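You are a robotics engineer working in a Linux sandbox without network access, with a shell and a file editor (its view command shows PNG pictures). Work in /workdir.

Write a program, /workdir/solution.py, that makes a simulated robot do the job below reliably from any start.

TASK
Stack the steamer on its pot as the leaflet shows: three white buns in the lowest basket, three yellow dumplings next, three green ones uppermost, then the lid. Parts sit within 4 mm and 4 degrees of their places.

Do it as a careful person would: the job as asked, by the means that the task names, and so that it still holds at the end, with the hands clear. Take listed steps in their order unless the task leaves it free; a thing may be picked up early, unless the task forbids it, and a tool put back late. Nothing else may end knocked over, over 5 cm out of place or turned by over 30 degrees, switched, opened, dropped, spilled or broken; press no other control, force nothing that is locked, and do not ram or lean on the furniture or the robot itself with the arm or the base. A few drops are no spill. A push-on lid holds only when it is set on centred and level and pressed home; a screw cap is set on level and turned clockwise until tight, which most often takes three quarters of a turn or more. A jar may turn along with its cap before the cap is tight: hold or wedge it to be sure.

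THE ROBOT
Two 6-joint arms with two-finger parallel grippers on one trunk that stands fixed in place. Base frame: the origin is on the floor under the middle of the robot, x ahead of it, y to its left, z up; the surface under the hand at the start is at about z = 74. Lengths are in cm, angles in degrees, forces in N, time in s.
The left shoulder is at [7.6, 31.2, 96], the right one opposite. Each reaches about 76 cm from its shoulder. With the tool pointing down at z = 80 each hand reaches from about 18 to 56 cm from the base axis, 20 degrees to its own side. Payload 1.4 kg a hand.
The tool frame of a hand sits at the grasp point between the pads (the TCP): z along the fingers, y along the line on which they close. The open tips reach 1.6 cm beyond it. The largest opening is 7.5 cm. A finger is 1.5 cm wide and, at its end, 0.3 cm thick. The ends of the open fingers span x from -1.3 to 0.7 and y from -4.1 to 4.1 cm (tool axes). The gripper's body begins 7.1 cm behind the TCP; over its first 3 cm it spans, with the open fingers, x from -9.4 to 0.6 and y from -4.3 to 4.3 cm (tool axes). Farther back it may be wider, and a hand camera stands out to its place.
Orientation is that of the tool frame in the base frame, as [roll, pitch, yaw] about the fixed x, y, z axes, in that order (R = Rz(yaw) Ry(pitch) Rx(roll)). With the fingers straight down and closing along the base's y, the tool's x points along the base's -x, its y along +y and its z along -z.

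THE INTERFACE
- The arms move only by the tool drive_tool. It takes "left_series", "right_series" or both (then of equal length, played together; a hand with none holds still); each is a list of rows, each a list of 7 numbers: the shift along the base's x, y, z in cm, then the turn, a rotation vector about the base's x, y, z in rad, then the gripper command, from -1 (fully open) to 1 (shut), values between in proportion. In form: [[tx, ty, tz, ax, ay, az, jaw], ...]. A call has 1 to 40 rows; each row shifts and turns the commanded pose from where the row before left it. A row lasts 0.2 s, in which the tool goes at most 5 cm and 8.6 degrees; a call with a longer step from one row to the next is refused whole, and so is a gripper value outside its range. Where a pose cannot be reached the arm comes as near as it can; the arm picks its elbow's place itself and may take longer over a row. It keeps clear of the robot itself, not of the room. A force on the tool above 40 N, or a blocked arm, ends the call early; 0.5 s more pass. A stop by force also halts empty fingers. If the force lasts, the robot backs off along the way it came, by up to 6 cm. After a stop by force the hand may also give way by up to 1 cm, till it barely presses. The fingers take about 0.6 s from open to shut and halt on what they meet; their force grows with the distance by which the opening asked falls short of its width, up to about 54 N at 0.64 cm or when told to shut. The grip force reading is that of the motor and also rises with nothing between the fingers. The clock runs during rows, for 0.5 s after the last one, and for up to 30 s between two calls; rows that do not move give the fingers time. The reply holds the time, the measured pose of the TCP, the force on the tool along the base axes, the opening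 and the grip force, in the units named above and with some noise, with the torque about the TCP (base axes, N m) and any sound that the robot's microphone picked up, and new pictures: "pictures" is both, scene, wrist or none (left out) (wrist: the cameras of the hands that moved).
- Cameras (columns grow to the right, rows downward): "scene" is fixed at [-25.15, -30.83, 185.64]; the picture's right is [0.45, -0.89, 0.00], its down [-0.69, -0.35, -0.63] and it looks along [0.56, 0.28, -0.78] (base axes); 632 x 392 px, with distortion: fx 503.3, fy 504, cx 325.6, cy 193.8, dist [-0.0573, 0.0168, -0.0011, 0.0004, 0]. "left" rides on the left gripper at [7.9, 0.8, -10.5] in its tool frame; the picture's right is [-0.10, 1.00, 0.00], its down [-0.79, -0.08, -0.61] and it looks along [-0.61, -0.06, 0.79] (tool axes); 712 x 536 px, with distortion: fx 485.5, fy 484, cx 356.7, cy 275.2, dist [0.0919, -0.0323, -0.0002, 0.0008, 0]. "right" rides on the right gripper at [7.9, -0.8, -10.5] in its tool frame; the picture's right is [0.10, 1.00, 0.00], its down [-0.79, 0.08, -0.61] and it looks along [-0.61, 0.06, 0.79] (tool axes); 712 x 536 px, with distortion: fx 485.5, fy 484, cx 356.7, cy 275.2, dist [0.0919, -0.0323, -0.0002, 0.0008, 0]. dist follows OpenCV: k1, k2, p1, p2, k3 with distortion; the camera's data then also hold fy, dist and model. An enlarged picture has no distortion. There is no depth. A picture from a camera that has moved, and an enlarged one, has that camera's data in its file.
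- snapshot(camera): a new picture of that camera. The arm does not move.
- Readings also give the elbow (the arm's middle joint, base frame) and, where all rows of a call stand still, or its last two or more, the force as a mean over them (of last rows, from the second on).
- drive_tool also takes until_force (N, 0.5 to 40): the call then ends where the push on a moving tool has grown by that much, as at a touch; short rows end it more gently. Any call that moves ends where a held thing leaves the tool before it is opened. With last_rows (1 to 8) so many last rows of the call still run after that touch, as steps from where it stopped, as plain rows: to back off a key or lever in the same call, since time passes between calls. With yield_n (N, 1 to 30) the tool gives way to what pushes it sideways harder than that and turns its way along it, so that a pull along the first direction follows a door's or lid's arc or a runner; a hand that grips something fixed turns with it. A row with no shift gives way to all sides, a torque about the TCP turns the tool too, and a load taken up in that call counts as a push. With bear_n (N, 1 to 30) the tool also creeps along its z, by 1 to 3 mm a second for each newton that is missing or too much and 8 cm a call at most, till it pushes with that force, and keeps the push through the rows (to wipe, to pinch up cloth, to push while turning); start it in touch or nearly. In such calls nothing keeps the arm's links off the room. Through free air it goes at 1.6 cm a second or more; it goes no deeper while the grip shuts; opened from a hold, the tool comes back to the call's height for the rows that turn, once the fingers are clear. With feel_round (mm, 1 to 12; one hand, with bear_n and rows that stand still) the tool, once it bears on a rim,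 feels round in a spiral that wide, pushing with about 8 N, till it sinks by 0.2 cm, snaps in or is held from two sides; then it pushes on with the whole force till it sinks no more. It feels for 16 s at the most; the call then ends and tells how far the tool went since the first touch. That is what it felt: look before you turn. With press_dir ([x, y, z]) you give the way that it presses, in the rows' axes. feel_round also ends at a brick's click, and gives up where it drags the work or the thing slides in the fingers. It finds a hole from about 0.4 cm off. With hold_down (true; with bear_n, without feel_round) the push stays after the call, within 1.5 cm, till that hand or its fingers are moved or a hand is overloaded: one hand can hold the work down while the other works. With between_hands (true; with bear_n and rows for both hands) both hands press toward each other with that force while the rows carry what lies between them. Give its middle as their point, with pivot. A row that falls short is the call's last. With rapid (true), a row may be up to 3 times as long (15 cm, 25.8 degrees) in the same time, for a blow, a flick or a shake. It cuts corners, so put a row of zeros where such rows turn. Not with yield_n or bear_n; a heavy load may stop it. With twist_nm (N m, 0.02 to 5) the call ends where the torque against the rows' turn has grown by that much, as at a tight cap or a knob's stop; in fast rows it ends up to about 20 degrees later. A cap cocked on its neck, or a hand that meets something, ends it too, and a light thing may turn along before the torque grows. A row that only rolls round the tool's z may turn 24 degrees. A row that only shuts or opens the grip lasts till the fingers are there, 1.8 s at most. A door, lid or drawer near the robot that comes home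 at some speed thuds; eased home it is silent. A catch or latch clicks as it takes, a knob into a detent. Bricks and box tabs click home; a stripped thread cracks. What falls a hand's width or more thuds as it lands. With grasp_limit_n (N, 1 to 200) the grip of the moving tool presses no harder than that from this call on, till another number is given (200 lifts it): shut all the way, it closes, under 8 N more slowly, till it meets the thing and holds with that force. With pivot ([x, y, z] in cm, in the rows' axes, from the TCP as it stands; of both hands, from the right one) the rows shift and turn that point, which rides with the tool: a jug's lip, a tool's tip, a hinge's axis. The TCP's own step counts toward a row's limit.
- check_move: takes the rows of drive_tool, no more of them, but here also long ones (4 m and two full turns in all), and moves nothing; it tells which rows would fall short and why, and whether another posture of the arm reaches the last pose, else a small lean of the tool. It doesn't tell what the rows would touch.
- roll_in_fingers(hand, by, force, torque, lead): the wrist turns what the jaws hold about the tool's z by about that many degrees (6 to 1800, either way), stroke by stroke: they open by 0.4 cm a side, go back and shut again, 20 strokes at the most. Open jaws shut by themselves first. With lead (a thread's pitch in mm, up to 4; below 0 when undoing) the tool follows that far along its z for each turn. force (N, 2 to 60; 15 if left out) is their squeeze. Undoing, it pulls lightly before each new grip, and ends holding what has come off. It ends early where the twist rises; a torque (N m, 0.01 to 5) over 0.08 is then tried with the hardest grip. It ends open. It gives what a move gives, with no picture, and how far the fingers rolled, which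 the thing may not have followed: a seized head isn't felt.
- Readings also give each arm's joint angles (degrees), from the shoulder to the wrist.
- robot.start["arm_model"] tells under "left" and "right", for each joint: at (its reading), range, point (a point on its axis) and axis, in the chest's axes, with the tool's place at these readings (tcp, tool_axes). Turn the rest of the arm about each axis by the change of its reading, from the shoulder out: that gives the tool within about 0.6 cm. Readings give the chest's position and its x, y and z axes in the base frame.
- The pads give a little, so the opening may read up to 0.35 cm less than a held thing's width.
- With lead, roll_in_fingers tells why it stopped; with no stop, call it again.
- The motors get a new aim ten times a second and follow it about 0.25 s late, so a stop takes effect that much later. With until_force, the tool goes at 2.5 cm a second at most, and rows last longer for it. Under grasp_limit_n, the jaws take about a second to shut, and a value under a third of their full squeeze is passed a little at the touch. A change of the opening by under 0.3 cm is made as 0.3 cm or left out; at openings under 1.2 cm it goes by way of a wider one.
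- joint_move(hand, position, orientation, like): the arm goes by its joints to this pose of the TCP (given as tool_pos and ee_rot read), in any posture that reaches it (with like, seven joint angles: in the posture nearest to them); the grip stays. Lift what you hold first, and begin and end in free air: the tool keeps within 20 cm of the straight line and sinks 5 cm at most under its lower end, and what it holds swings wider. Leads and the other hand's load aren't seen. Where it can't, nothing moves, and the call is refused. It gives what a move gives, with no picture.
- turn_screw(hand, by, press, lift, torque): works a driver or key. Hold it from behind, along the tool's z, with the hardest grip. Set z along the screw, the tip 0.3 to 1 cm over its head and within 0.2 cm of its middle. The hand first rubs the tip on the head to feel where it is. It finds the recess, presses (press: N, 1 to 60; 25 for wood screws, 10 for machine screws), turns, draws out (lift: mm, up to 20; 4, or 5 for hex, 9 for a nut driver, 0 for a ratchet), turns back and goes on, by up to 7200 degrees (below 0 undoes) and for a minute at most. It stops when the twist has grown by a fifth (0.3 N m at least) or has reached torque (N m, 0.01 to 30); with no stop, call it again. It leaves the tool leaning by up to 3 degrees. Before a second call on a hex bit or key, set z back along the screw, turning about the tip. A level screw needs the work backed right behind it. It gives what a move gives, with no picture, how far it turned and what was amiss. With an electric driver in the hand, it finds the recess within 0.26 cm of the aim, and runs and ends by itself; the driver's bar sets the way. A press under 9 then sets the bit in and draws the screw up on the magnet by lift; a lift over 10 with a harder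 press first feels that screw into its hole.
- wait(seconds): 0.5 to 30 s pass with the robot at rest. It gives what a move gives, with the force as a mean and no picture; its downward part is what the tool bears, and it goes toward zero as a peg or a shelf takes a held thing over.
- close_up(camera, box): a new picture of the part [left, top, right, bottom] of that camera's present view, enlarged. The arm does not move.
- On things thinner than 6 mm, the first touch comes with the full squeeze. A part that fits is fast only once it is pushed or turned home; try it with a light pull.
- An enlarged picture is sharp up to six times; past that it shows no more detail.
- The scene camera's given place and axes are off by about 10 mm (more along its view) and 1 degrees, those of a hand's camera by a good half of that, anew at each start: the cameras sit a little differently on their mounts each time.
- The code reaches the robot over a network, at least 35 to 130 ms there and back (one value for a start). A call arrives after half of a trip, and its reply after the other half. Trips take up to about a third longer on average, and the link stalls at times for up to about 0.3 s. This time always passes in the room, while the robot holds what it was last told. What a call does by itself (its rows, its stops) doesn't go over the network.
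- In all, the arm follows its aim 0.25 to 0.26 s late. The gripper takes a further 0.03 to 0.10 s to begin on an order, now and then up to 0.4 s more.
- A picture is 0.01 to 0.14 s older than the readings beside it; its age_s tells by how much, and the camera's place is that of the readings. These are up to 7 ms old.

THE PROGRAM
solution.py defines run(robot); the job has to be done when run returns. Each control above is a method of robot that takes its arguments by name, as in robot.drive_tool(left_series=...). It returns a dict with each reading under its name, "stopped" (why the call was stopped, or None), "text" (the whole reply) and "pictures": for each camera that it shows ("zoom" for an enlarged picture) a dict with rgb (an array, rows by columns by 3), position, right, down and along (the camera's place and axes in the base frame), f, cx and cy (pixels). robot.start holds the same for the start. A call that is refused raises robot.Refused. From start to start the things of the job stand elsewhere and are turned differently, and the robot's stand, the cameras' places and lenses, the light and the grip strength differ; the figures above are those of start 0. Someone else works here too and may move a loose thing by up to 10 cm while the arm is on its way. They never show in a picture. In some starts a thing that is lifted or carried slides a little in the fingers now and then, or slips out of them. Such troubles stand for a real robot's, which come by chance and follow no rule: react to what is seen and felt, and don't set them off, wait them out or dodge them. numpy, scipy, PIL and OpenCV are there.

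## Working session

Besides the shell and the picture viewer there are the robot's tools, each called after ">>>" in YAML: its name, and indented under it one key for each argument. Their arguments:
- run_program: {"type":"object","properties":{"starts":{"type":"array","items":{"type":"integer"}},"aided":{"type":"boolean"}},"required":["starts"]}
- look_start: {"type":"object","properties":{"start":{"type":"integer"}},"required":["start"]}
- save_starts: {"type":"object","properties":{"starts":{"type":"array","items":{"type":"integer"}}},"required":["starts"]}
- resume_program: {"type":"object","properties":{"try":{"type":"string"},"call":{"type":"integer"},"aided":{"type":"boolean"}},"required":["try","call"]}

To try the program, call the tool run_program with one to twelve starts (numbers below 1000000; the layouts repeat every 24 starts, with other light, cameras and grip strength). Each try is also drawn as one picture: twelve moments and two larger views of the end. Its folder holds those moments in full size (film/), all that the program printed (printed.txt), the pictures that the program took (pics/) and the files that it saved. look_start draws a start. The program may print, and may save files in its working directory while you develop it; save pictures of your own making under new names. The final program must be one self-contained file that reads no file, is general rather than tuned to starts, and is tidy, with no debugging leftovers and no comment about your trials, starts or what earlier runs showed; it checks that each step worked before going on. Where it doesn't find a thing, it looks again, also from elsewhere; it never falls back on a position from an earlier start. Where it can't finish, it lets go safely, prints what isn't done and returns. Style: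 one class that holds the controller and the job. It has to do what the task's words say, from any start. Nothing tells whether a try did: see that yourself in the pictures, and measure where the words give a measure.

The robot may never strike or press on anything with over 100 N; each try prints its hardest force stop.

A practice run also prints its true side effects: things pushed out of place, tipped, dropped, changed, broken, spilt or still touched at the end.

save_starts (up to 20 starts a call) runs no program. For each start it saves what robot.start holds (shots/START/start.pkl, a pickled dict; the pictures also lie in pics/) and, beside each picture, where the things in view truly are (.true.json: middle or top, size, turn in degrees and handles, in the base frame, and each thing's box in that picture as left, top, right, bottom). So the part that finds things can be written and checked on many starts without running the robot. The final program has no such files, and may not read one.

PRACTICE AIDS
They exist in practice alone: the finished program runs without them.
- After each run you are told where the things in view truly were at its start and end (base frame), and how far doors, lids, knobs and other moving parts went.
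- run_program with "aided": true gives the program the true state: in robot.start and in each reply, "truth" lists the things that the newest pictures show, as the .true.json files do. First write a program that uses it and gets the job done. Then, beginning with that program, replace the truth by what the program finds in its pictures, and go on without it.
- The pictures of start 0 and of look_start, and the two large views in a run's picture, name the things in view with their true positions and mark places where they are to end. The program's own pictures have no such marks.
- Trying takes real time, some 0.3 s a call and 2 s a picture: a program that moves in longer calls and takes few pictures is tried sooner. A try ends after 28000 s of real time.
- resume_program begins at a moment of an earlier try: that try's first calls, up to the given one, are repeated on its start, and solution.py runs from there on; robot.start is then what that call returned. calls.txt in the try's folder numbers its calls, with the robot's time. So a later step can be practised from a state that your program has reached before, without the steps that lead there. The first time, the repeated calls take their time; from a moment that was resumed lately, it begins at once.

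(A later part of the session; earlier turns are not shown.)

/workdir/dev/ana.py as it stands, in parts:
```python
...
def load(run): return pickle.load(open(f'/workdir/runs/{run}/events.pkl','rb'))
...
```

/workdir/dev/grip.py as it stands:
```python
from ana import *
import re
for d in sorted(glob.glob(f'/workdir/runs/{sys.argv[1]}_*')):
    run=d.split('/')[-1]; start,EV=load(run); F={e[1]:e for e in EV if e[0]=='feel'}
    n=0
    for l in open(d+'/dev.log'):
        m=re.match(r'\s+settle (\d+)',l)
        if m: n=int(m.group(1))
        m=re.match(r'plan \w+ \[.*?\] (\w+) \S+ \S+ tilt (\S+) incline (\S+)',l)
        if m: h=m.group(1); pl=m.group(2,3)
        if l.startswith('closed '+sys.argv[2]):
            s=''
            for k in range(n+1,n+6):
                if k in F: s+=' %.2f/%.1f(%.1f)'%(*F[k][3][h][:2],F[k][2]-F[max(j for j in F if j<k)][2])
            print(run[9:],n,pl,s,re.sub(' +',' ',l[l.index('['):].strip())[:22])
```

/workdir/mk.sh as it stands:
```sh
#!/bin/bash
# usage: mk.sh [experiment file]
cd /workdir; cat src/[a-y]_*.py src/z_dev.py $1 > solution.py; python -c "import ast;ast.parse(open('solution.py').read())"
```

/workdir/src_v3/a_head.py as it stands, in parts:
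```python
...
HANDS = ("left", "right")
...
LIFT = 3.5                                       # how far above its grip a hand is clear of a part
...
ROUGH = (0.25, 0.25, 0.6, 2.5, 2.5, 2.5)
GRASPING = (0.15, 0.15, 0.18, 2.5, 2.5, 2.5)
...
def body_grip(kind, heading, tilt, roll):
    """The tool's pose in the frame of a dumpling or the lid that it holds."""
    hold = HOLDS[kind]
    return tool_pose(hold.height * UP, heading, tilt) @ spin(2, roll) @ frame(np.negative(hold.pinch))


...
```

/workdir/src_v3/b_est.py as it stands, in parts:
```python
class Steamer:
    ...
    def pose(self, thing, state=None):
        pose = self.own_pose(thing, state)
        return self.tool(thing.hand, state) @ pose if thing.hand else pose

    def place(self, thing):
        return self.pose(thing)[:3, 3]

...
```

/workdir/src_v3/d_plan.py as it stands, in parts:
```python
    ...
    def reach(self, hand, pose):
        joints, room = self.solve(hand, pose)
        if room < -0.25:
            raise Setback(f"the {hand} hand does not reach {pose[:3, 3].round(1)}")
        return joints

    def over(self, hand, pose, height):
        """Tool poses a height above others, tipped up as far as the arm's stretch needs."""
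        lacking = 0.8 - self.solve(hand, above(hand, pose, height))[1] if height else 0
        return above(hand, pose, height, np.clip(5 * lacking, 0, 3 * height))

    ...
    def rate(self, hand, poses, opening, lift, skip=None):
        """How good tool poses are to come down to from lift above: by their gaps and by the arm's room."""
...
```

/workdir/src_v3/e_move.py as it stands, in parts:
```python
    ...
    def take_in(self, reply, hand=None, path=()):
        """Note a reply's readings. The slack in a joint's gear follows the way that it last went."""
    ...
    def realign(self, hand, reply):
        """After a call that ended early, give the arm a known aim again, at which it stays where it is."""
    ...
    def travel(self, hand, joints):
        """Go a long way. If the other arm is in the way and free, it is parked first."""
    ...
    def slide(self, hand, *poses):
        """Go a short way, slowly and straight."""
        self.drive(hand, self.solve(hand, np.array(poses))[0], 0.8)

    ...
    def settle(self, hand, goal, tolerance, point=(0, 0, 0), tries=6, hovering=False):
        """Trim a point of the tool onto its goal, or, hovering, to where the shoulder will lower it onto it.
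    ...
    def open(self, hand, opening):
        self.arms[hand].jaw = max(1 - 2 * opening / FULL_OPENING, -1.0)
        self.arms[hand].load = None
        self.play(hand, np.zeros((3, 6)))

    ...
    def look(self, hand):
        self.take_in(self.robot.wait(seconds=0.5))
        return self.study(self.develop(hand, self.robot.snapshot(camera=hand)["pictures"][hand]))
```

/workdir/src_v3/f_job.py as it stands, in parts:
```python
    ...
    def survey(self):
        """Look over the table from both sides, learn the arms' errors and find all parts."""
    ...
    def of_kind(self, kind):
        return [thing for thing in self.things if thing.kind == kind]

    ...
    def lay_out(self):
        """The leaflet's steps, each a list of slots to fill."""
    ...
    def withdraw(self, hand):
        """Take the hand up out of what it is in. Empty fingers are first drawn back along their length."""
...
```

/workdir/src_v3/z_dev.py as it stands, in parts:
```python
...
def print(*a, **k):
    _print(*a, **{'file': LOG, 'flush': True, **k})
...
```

```bash
cd /workdir; cat > dev/gr2.py <<'EOF'
import pickle,sys,glob
for d in sorted(glob.glob(f'/workdir/runs/{sys.argv[1]}')):
    out=pickle.load(open(d+'/grips.pkl','rb')); print(d); t=0
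    for k,c in out:
        s=''
        for x in c: s+=' %.2f/%4.1f%s(%.1f)'%(x[0],x[1],'!' if x[2] else ' ',x[3]-t); t=x[3]
        if k in sys.argv[2]: print(k,s)
EOF
python dev/gr2.py 024_start8 ABC; python dev/gr2.py 024_start11 C
```

```text
/workdir/runs/024_start8
A  4.10/ 0.0 (100.6) 3.17/ 6.9 (1.7) 3.10/ 3.9!(0.9)
A  4.19/ 0.1 (0.8) 3.26/ 6.7 (1.2) 3.17/ 2.6!(0.4)
A  4.16/ 0.0 (1.0) 3.22/ 7.2 (1.2) 3.13/ 3.1!(0.4)
A  4.14/ 0.2 (1.0) 3.29/ 6.4 (1.0) 3.20/ 2.1!(0.8)
A  4.10/ 0.3 (0.9) 3.26/ 6.0 (1.2) 3.19/ 2.6!(0.6)
A  4.19/ 0.0 (1.0) 3.31/ 9.6 (1.1) 3.17/ 2.9!(0.6)
A  4.16/ 0.1 (1.0) 3.33/10.4 (1.4) 3.13/ 3.7!(0.6)
A  4.14/ 0.0 (1.0) 3.22/ 3.7 (1.2) 3.20/ 3.1!(0.5)
A  4.10/ 0.1 (1.2) 3.29/ 7.5 (1.0) 3.19/ 2.0!(0.6)
A  4.18/ 0.0 (1.0) 3.29/ 4.3 (1.1) 3.22/ 2.6 (1.4)
A  4.12/ 0.1 (1.0) 3.15/ 7.6 (1.7) 3.06/ 3.5!(0.4)
A  4.16/ 0.2 (1.0) 3.37/ 2.7 (1.0) 3.33/ 1.5 (1.4)
A  4.12/ 0.1 (0.9) 3.28/ 5.6 (1.2) 3.20/ 2.2!(0.6)
A  4.10/ 0.0 (0.8) 3.28/ 1.8!(1.7) 3.28/ 2.3 (1.3)
A  4.18/ 0.1 (1.0) 3.26/ 2.8 (1.2) 3.22/ 1.9 (1.4)
A  4.12/ 0.2 (1.0) 3.19/10.1 (1.7) 2.95/ 5.0!(0.4)
A  4.16/ 0.1 (1.0) 3.26/ 3.9 (1.2) 3.22/ 2.4 (1.4)
A  4.12/ 0.0 (1.0) 3.29/ 1.8!(1.6) 3.20/ 0.1!(0.6)
A  4.12/ 0.1 (0.8) 3.13/ 0.7 (1.2) 3.13/ 1.0 (1.3)
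A  4.12/ 0.1 (1.0) 3.17/ 1.0 (1.2) 3.15/ 0.7 (1.4)
A  4.16/ 0.1 (1.0) 3.17/ 0.7 (1.2) 3.17/ 0.2 (1.3)
A  4.16/ 0.2 (1.0) 3.02/ 2.0!(1.4) 3.04/ 1.0 (1.4)
A  4.14/ 0.1 (1.0) 3.17/ 0.9 (1.2) 3.17/ 1.0 (1.4)
A  4.16/ 0.0 (1.0) 3.22/10.9 (0.9) 3.02/ 1.1 (1.4)
B  4.10/ 0.0 (31.8) 3.11/ 3.1!(1.5) 3.11/ 3.4 (1.4)
B  4.10/ 0.0 (1.0) 3.13/ 2.6!(1.1) 3.13/ 2.8 (1.4)
B  4.14/ 0.1 (1.0) 3.10/ 3.1!(1.5) 3.10/ 3.9 (1.4)
B  4.19/ 0.1 (1.4) 3.04/ 4.4!(1.4) 3.04/ 4.5 (1.4)
B  4.14/ 0.1 (0.9) 3.10/ 4.2!(1.6) 3.10/ 3.7 (1.4)
B  4.19/ 0.0 (0.9) 3.02/ 4.0!(1.0) 3.02/ 4.5 (1.3)
B  4.12/ 0.0 (1.0) 3.17/ 3.6!(1.5) 3.17/ 3.3 (1.4)
B  4.16/ 0.0 (0.9) 3.20/ 2.6!(1.2) 3.20/ 2.2 (1.4)
B  4.10/ 0.0 (0.8) 3.02/ 4.0!(0.9) 3.04/ 4.5 (1.4)
B  4.14/ 0.0 (0.9) 3.02/ 4.0!(1.0) 3.02/ 4.7 (1.4)
B  4.12/ 0.1 (0.9) 3.17/ 4.5!(1.1) 3.26/ 0.1 (1.4)
B  4.16/ 0.0 (1.0) 3.26/ 0.1 (1.6) 3.26/ 0.0 (1.3)
B  4.16/ 0.0 (1.0) 3.26/ 0.0 (1.4) 3.26/ 0.0 (1.4)
B  4.16/ 0.1 (1.0) 3.26/ 0.0 (1.6) 3.26/ 0.3 (1.3)
B  4.16/ 0.0 (1.0) 3.26/ 0.0 (1.4) 3.26/ 0.1 (1.4)
B  4.16/ 0.0 (1.0) 3.26/ 0.0 (1.6) 3.26/ 0.1 (1.3)
B  4.16/ 0.0 (1.0) 3.26/ 0.0 (1.4) 3.26/ 0.1 (1.4)
B  4.16/ 0.0 (1.4) 3.26/ 0.0 (1.6) 3.26/ 0.1 (1.4)
B  4.16/ 0.2 (1.4) 3.26/ 0.1 (1.6) 3.26/ 0.1 (1.3)
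B  4.16/ 0.0 (1.0) 3.26/ 0.2 (1.4) 3.26/ 0.0 (1.4)
B  4.16/ 0.1 (1.4) 3.26/ 0.0 (1.6) 3.26/ 0.0 (1.4)
B  4.16/ 0.0 (0.9) 3.26/ 0.0 (1.6) 3.26/ 0.0 (1.4)
B  4.16/ 0.1 (1.2) 3.26/ 0.0 (1.6) 3.26/ 0.0 (1.4)
B  4.16/ 0.1 (1.0) 3.26/ 0.2 (1.5) 3.26/ 0.0 (1.4)
C  4.16/ 0.1 (25.4) 3.46/ 0.9 (1.2) 3.46/ 1.1 (1.4)
C  4.16/ 0.0 (0.8) 3.47/ 0.6 (1.2) 3.47/ 0.8 (1.4)
C  4.18/ 0.0 (0.9) 3.02/ 5.7 (1.8) 3.01/ 4.7 (1.4)
C  4.10/ 0.1 (1.0) 3.44/ 0.4 (1.1) 3.44/ 0.6 (1.4)
C  4.12/ 0.0 (1.0) 3.44/ 0.2 (1.2) 3.44/ 0.7 (1.4)
C  4.14/ 0.1 (1.0) 3.13/ 3.0 (1.7) 3.13/ 3.3 (1.4)
C  4.12/ 0.1 (1.0) 3.46/ 0.8 (1.1) 3.46/ 0.7 (1.4)
C  4.16/ 0.0 (1.0) 3.46/ 0.6 (1.2) 3.46/ 0.3 (1.4)
C  4.16/ 0.0 (1.4) 3.47/ 0.4 (1.1) 3.47/ 0.4 (1.4)
C  4.18/ 0.1 (1.0) 3.49/ 1.0 (1.2) 3.49/ 0.4 (1.4)
C  4.19/ 0.1 (1.0) 3.10/ 3.4 (1.7) 3.10/ 3.4 (1.3)
C  4.19/ 0.0 (1.0) 3.29/ 8.9 (1.2) 3.17/ 2.7 (1.4)
C  4.16/ 0.2 (0.8) 3.37/ 0.1 (1.4) 2.65/ 8.5 (1.9)
C  4.14/ 0.0 (1.0) 3.17/ 0.7 (1.4) 3.17/ 0.8 (1.4)
C  4.16/ 0.0 (1.0) 3.19/ 0.7 (1.3) 3.19/ 0.7 (1.4)
C  4.18/ 0.1 (0.8) 3.20/ 0.5 (1.4) 3.20/ 1.1 (1.4)
C  4.10/ 0.0 (0.9) 3.11/ 0.7 (1.4) 3.11/ 1.0 (1.4)
C  4.12/ 0.0 (0.8) 2.95/ 6.3 (1.4) 2.90/ 2.9 (1.4)
C  4.19/ 0.1 (1.0) 3.20/ 0.1 (1.3) 3.20/ 0.6 (1.4)
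C  4.10/ 0.1 (1.0) 3.13/ 1.6 (1.6) 3.13/ 1.7 (1.4)
C  4.12/ 0.1 (1.0) 3.15/ 1.1 (1.3) 3.15/ 0.8 (1.4)
C  4.16/ 0.1 (1.0) 3.17/ 0.7 (1.4) 3.17/ 1.4 (1.4)
C  4.18/ 0.0 (1.2) 3.19/ 0.7 (1.3) 3.19/ 0.7 (1.4)
C  4.18/ 0.2 (1.0) 3.20/ 0.3 (1.4) 3.20/ 0.4 (1.4)
/workdir/runs/024_start11
C  4.17/ 0.1 (26.8) 3.50/ 0.2 (1.2) 3.50/ 0.6 (1.4)
C  4.20/ 0.1 (1.0) 3.50/ 0.7 (1.2) 3.08/ 3.6 (1.4)
C  4.17/ 0.1 (1.0) 3.50/ 0.1 (1.2) 3.50/ 0.5 (1.4)
C  4.20/ 0.0 (1.0) 3.36/ 6.9 (1.0) 3.25/ 1.8 (1.4)
C  4.17/ 0.1 (1.4) 3.46/ 0.8 (1.2) 3.46/ 1.2 (1.4)
C  4.17/ 0.0 (1.4) 3.36/ 8.5 (1.2) 3.22/ 2.2 (1.4)
C  4.13/ 0.0 (0.9) 3.43/ 1.3 (1.2) 3.43/ 0.8 (1.4)
C  4.13/ 0.0 (1.0) 3.15/ 5.0 (1.7) 3.11/ 3.9 (1.4)
C  4.09/ 0.2 (1.0) 3.43/ 1.2 (1.2) 3.43/ 1.7 (1.4)
C  4.13/ 0.0 (0.8) 3.43/ 0.2 (1.2) 3.43/ 0.5 (1.4)
C  4.13/ 0.0 (1.0) 3.15/ 4.9 (1.7) 3.11/ 3.3 (1.4)
C  4.13/ 0.0 (1.2) 3.43/ 1.1 (1.2) 3.43/ 1.1 (1.3)
C  4.13/ 0.0 (1.0) 3.15/ 4.8 (2.0) 3.11/ 3.0 (1.4)
C  4.09/ 0.2 (1.0) 3.43/ 0.6 (1.2) 3.43/ 1.9 (1.4)
C  4.13/ 0.0 (0.8) 3.46/ 0.7 (1.2) 3.46/ 0.6 (1.4)
C  4.17/ 0.1 (1.0) 3.46/ 0.6 (1.2) 3.46/ 0.7 (1.4)
C  4.17/ 0.2 (0.9) 3.36/ 9.4 (1.3) 3.22/ 2.3 (1.3)
C  4.13/ 0.1 (1.4) 3.43/ 0.8 (1.2) 3.43/ 1.1 (1.4)
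C  4.13/ 0.1 (1.0) 3.11/ 5.7 (1.7) 3.08/ 3.9 (1.4)
C  4.17/ 0.0 (0.8) 3.50/ 0.8 (1.2) 3.50/ 1.1 (1.4)
C  4.20/ 0.1 (1.0) 3.36/ 7.0 (1.0) 3.25/ 2.4 (1.4)
C  4.17/ 0.0 (1.0) 3.18/ 6.8 (1.7) 2.87/ 5.0 (1.4)
C  4.17/ 0.1 (1.4) 3.29/ 1.5 (1.6) 3.29/ 0.8 (1.4)
C  4.09/ 0.1 (1.0) 3.18/11.2 (1.6) 2.45/ 2.8 (2.0)
```

```bash
cd /workdir/dev; python grip.py 020 bun | cut -c1-110; python grip.py 020 green | cut -c1-110
```

```text
0 94 ('54.0', '0.0')  5.06/0.0(1.8) 4.16/9.5(1.3) 4.00/1.8(0.8) 4.00/1.9(0.8) 4.00/2.1(1.1) [ 0.1 0.1 0.17 0.0
0 129 ('51.0', '6.0')  5.10/0.1(2.3) 4.16/7.2(1.2) 4.05/2.0(0.8) 4.05/2.0(0.9) 4.05/2.3(1.1) [-0.08 0.1 -0.08 
0 164 ('30.0', '-8.0')  4.95/0.1(2.2) 4.38/9.8(1.0) 4.20/2.2(0.9) 4.20/1.7(0.8) 4.20/1.9(1.1) [ 0.02 -0.13 -0.
10 108 ('57.0', '0.0')  5.03/0.1(2.1) 4.07/7.5(1.2) 3.96/1.7(0.8) 3.96/1.9(0.8) 3.96/1.8(1.1) [-0.08 -0. -0.09
10 143 ('54.0', '0.0')  5.11/0.1(1.3) 4.11/4.6(1.2) 4.03/2.1(0.8) 4.03/2.6(0.8) 4.03/2.0(1.1) [-0.01 0.01 0.03
10 175 ('30.0', '-8.0')  5.07/0.1(1.6) 4.22/7.0(1.2) 4.11/2.7(0.8) 4.11/2.3(0.8) 4.11/2.4(1.1) [ 0.07 -0.05 0.
11 109 ('54.0', '0.0')  5.04/0.1(1.6) 4.17/9.2(1.2) 4.03/2.0(0.8) 4.03/2.1(0.7) 4.03/2.3(1.1) [ 0.18 0.12 0.2 
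11 141 ('54.0', '0.0')  5.11/0.1(1.4) 3.78/5.1(2.3) 3.74/4.1(0.8) 3.74/3.5(1.1) [ 0.15 -0.09 -0.03 -0.
11 176 ('30.0', '-8.0')  5.11/0.0(1.6) 4.17/7.0(1.2) 4.09/2.7(0.8) 4.09/2.8(0.8) 4.09/2.4(1.0) [0.06 0. 0.17 0
12 115 ('54.0', '0.0')  5.07/0.0(1.6) 4.19/11.1(1.1) 4.02/2.1(0.8) 4.02/2.3(0.7) 4.02/2.3(1.1) [-0.24 0.09 -0.
12 154 ('48.0', '0.0')  5.10/0.1(1.3) 3.78/6.0(1.9) 3.73/4.3(0.8) 3.73/3.8(0.7) 3.73/4.3(1.1) [-0.24 -0.09 -0.
12 191 ('27.0', '-7.0')  5.02/0.1(2.2) 4.38/1.9(0.9) 3.90/3.7(1.3) 3.90/4.0(0.7) 3.90/4.6(1.1) [-0.05 0.05 -0.
15 92 ('54.0', '0.0')  5.10/0.1(1.8) 4.03/9.4(1.4) 3.89/3.7(0.8) 3.89/3.6(0.8) 3.89/3.3(1.1) [ 0.02 0.02 -0.02
15 127 ('54.0', '0.0')  5.10/0.0(1.4) 4.06/2.9(1.2) 4.06/2.1(0.8) 4.06/2.4(1.1) [ 0.21 0.01 0. 0.08 -0
15 158 ('30.0', '-4.0')  5.07/0.1(2.0) 4.14/6.5(1.2) 4.06/2.4(0.8) 4.06/2.8(0.8) 4.06/2.6(1.1) [ 0.25 -0.14 0.
16 100 ('48.0', '0.0')  5.10/0.1(1.8) 4.10/4.2(1.2) 4.05/1.3(0.7) 4.05/1.9(0.9) 4.05/2.0(1.0) [ 0.24 -0.22 -0.
16 134 ('51.0', '0.0')  5.10/0.0(1.3) 3.95/6.6(1.4) 3.88/3.9(0.8) 3.88/2.6(0.8) 3.88/2.5(1.0) [-0. -0.05 -0.05
16 173 ('30.0', '-8.0')  4.95/0.0(2.2) 4.33/8.1(1.0) 4.22/2.1(0.8) 4.20/2.0(0.8) 4.20/1.5(1.1) [ 0.59 -0.41 0.
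17 105 ('57.0', '0.0')  5.06/0.0(1.6) 4.07/3.3(1.2) 4.03/2.4(0.9) 4.03/2.5(0.8) 4.03/2.6(1.1) [-0.01 -0.04 -0.
17 138 ('54.0', '0.0')  5.10/0.1(1.5) 4.16/7.4(1.2) 4.05/1.8(0.8) 4.05/1.9(0.8) 4.05/1.9(1.1) [-0.06 -0.32 -0.
17 175 ('30.0', '-4.0')  5.04/0.1(2.2) 4.07/6.7(1.2) 3.98/2.7(0.8) 3.98/2.5(0.8) 3.98/2.4(1.1) [ 0.01 -0.04 0.
18 93 ('54.0', '0.0')  5.07/0.0(1.6) 4.10/6.0(1.2) 4.02/2.2(0.8) 4.02/2.1(0.8) 4.02/2.2(1.1) [ 0.09 -0.07 -0.0
18 127 ('51.0', '0.0')  5.11/0.1(1.4) 4.06/3.1(1.2) 4.06/1.7(0.8) 4.06/1.2(1.2) [0.19 0.1 0.14 0.86 0.
18 161 ('30.0', '-8.0')  4.99/0.0(1.6) 4.25/10.7(1.2) 4.06/1.7(0.8) 4.06/2.5(0.8) 4.06/2.1(1.1) [ 0.08 0.07 -0
19 96 ('54.0', '0.0')  5.14/0.1(1.6) 3.90/6.3(1.4) 3.82/2.8(0.8) 3.82/3.5(0.8) 3.82/3.2(1.2) [ 0. -0.11 -0.06 
19 133 ('51.0', '6.0')  5.02/0.0(1.6) 4.35/1.5(1.4) 4.29/1.8(1.4) 4.29/0.7(0.8) 4.29/1.0(1.3) [ 0.02 0.04 -0.0
19 169 ('30.0', '-8.0')  5.09/0.1(2.0) 4.42/1.2(1.2) 4.06/2.7(0.9) 4.06/2.3(0.8) 4.06/2.3(1.1) [ 0.05 -0.04 0.
6 95 ('54.0', '0.0')  5.04/0.2(1.6) 4.13/4.1(1.2) 4.11/1.9(0.8) 4.11/2.0(1.1) [ 0.13 0.06 -0.02 -0.0
6 133 ('54.0', '0.0')  5.10/0.0(1.4) 3.74/5.8(1.9) 3.72/3.9(0.8) 3.72/4.3(1.1) [-0.09 -0.05 -0.13 -1.
6 167 ('30.0', '-8.0')  4.99/0.1(2.2) 4.42/1.4(1.2) 4.08/2.4(0.7) 4.08/2.9(0.8) 4.08/3.1(1.1) [-0.14 0.09 -0. 
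8 100 ('54.0', '0.0')  5.08/0.0(1.9) 4.07/4.0(1.2) 4.03/2.1(0.8) 4.03/2.3(0.8) 4.03/2.4(1.1) [ 0. 0.03 0.02 -0
8 134 ('54.0', '0.0')  5.09/0.0(1.4) 3.80/3.2(1.9) 3.82/3.3(0.7) 3.82/3.2(1.1) [ 0.13 0.17 0.1 -0.53 
8 166 ('33.0', '-9.0')  5.02/0.1(1.6) 4.23/8.1(1.2) 4.01/3.2(0.8) 4.01/2.9(0.8) 4.01/2.8(1.0) [-0.13 0.08 0.03
10 418 ('57.0', '0.0')  4.40/0.0(2.3) 3.51/10.2(1.1) 3.37/2.9(0.8) 3.37/2.9(0.8) 3.37/3.4(1.1) [-0.06 0.05 0.0
10 449 ('54.0', '6.0')  4.37/0.0(1.6) 3.77/0.7(1.0) 3.33/4.9(1.3) 3.33/4.7(0.8) 3.33/4.7(1.1) [-0.1 0.09 0.08 
10 480 ('36.0', '-9.0')  4.44/0.1(1.7) 3.77/0.9(1.1) 3.33/4.2(1.4) 3.33/4.5(0.8) 3.33/4.5(1.0) [-0.04 -0.2 -0.
11 501 ('54.0', '0.0')  4.38/0.1(2.2) 3.60/1.7(1.9) 3.60/0.8(0.8) 3.60/1.1(1.1) [-0.02 0.13 -0.01 1.31
11 531 ('51.0', '6.0')  4.41/0.1(1.6) 3.64/1.8(1.2) 3.64/1.6(0.8) 3.64/1.6(1.1) [ 0.12 -0.06 0.09 0.38
11 560 ('36.0', '-9.0')  4.55/0.1(1.8) 3.60/7.6(1.2) 3.50/2.5(0.8) 3.50/2.4(0.8) 3.50/2.3(1.1) [ 0.02 -0.07 0.
12 436 ('54.0', '0.0')  4.50/0.0(2.0) 3.49/5.6(1.1) 3.44/2.4(0.8) 3.44/2.4(0.7) 3.44/2.7(1.1) [-0.08 0.03 -0.1
12 469 ('54.0', '0.0')  4.51/0.1(1.5) 3.50/4.1(1.2) 3.47/2.3(0.7) 3.47/2.7(1.1) [ 0.01 -0.03 0.23 -0.6
12 522 ('33.0', '-9.0')  4.45/0.1(1.6) 3.54/8.6(1.2) 3.41/3.5(0.7) 3.41/2.8(0.8) 3.41/2.7(1.0) [-0.11 -0. -0.0
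15 476 ('54.0', '0.0')  4.40/0.1(2.2) 3.39/4.1(1.2) 3.36/2.4(0.8) 3.36/2.7(1.1) [-0.05 0.08 -0.12 1. 0
15 508 ('57.0', '7.0')  4.45/0.0(1.4) 3.56/8.1(1.3) 3.44/3.1(0.8) 3.44/3.4(0.8) 3.44/2.9(1.0) [-0.17 -0.14 0.1
15 548 ('39.0', '-15.0')  4.42/0.1(2.0) 3.84/0.9(1.0) 3.42/3.2(1.3) 3.42/3.7(0.8) 3.42/3.7(1.1) [ 0.06 -0.23 -
16 462 ('54.0', '0.0')  4.45/0.0(2.1) 3.45/4.6(1.2) 3.40/2.5(0.8) 3.40/3.0(0.8) 3.40/2.0(1.1) [-0.01 0. -0.02 
16 496 ('54.0', '6.0')  4.40/0.1(1.6) 3.65/1.4(1.2) 3.65/1.6(0.8) 3.65/2.3(1.1) [ 0.04 0.03 0.03 -0.12
16 534 ('36.0', '-9.0')  4.55/0.0(1.4) 3.62/2.1(1.1) 3.60/2.4(0.8) 3.60/2.3(1.1) [ 0.09 0.03 -0.05 0.46
17 484 ('57.0', '0.0')  4.49/0.0(2.2) 3.50/5.2(1.2) 3.43/2.7(0.9) 3.43/2.5(0.8) 3.43/2.4(1.1) [-0. 0.04 0.06 0
17 516 ('57.0', '0.0')  4.47/0.1(1.7) 3.52/7.7(1.2) 3.41/2.8(0.8) 3.41/2.5(0.8) 3.41/2.9(1.1) [-0.02 -0.06 0.0
17 553 ('36.0', '-9.0')  4.53/0.0(2.1) 3.65/10.1(1.3) 3.50/2.4(0.8) 3.50/2.8(0.9) 3.50/2.7(1.1) [-0.12 -0.21 -
18 459 ('54.0', '0.0')  4.37/0.1(2.2) 3.51/10.3(1.2) 3.35/4.0(0.8) 3.35/3.9(0.8) 3.35/3.5(1.1) [0.02 0.09 0.01
18 494 ('54.0', '0.0')  4.41/0.1(2.1) 3.43/6.7(1.2) 3.39/3.3(0.8) 3.39/3.5(0.8) 3.39/2.6(1.1) [-0.05 0.08 0.19
18 533 ('36.0', '-9.0')  4.45/0.0(1.6) 3.39/5.9(1.8) 3.35/3.9(0.8) 3.35/4.4(0.9) 3.35/3.9(1.1) [ 0.06 -0.07 -0
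19 422 ('54.0', '0.0')  4.38/0.0(2.2) 3.50/5.1(1.3) 3.46/2.3(0.8) 3.46/2.7(0.8) 3.46/2.8(1.1) [ 0.04 -0.03 0.1
19 452 ('51.0', '6.0')  4.46/0.0(1.4) 3.79/1.2(1.2) 3.38/4.5(1.3) 3.38/3.4(0.9) 3.38/3.7(1.1) [ 0.02 0.06 -0.1
19 493 ('39.0', '-15.0')  4.45/0.1(2.1) 3.42/4.6(1.7) 3.39/3.6(0.8) 3.39/3.9(1.1) [ 0.05 -0.16 -0.1 -0.3
6 416 ('54.0', '0.0')  4.50/0.0(2.0) 3.48/3.7(1.2) 3.46/2.5(0.7) 3.46/2.8(1.1) [ 0.26 -0.14 0.17 0.68
6 449 ('57.0', '0.0')  4.50/0.1(1.6) 3.48/4.3(1.2) 3.46/2.0(0.7) 3.46/2.7(1.1) [-0.14 0.08 0.03 -0.85
6 483 ('36.0', '-9.0')  4.34/0.0(1.8) 3.54/7.8(1.2) 3.43/3.2(0.8) 3.43/2.8(0.7) 3.43/2.2(1.1) [-0.18 0.13 -0.0
8 484 ('54.0', '0.0')  4.41/0.1(2.2) 3.33/5.9(1.7) 3.29/3.9(0.8) 3.29/4.0(0.8) 3.29/3.6(1.1) [-0.12 0.01 0.07 
8 517 ('51.0', '6.0')  4.39/0.0(2.2) 3.74/1.2(1.2) 3.29/4.6(1.2) 3.29/4.7(0.8) 3.29/4.6(1.1) [-0. -0. -0.06 0.
8 572 ('39.0', '-15.0')  4.46/0.0(2.2) 3.89/1.5(1.0) 3.67/2.4(1.4) 3.67/2.0(0.7) 3.67/1.8(1.1) [-0.12 -0.33 -0
```

```bash
cd /workdir; cat > dev/g2.py <<'EOF'

def EXPERIMENT(S):
    R = S.robot; out = []; air = []
    group = int(R.start['left_tool_pos'][0] * 100 + R.start['right_tool_pos'][1] * 100) % 2
    for i in range(20):
        for w, z in ((4.15, 0.02), (4.15, -0.02), (3.2, 0.02), (3.2, -0.02)):
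            row = [[0, 0, z, 0, 0, 0, 1 - 2 * w / 7.5]]
            r = R.drive_tool(left_series=row, right_series=row)
            air.append((w, r['clock'], [(r[h + '_gripper_width'], r[h + '_grip_force']) for h in HANDS]))
    pickle.dump(air, open('air.pkl', 'wb'))
    for h in HANDS: S.open(h, 7.5)
    S.lay_out(); S.survey()
    for strategy, thing in zip(('DEF', 'GHI')[group], sorted(S.of_kind('shumai'), key=lambda t: -S.place(t)[1])):
        best = None
        for hand in HANDS:
            grips = body_grip('shumai', np.arange(0, 360, 6.0), 45, 0)
            m = S.rate(hand, S.pose(thing) @ grips, 5.5, LIFT, thing)
            if best is None or m.max() > best[0]: best = m.max(), hand, grips[m.argmax()]
        _, hand, grip = best
        goal = lambda h: S.over(hand, S.pose(thing) @ grip, h)
        S.open(hand, 5.5); S.travel(hand, S.reach(hand, goal(LIFT))); S.look(hand); S.settle(hand, goal(LIFT), ROUGH, tries=3)
        S.slide(hand, goal(0.9)); S.look(hand); S.settle(hand, goal(0), GRASPING, hovering=True); S.settle(hand, goal(0), GRASPING)
        def go(w, rows=((0, 0, 0),), **k):
            r = R.drive_tool(**{hand + '_series': [[*d, 0, 0, 0, max(1 - 2 * w / 7.5, -1)] for d in rows]}, **k)
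            go.r = r
            return (r[hand + '_gripper_width'], r[hand + '_grip_force'], bool(r['stopped']), r['clock'])
        up, down = [(0, 0, 0.02)], [(0, 0, -0.02)]
        for i in range(36):
            c = [go(4.15, grasp_limit_n=200)]
            if strategy == 'D': c += [go(3.4, up), go(3.4, down)]
            if strategy == 'E': c += [go(0, grasp_limit_n=1), go(0, up + down)]
            if strategy == 'F': c += [go(3.75), go(0, grasp_limit_n=1), go(0, up + down)]
            if strategy == 'G': c += [go(3.7, up), go(3.35, down), go(3.35, up + down)]
            if strategy == 'H': c += [go(3.4, grasp_limit_n=1), go(3.4, up + down)]
            if strategy == 'I': c += [go(0, up + down, grasp_limit_n=1), go(0, up + down)]
            out.append((strategy, c))
            if min(x[0] for x in c) < 2.7: break
        go(5.5, grasp_limit_n=200); S.take_in(go.r); S.realign(hand, go.r)
        S.arms[hand].retreat = LIFT; S.withdraw(hand)
        pickle.dump(out, open('grips.pkl', 'wb'))
EOF
./mk.sh dev/g2.py
```

```text
(no output)
```

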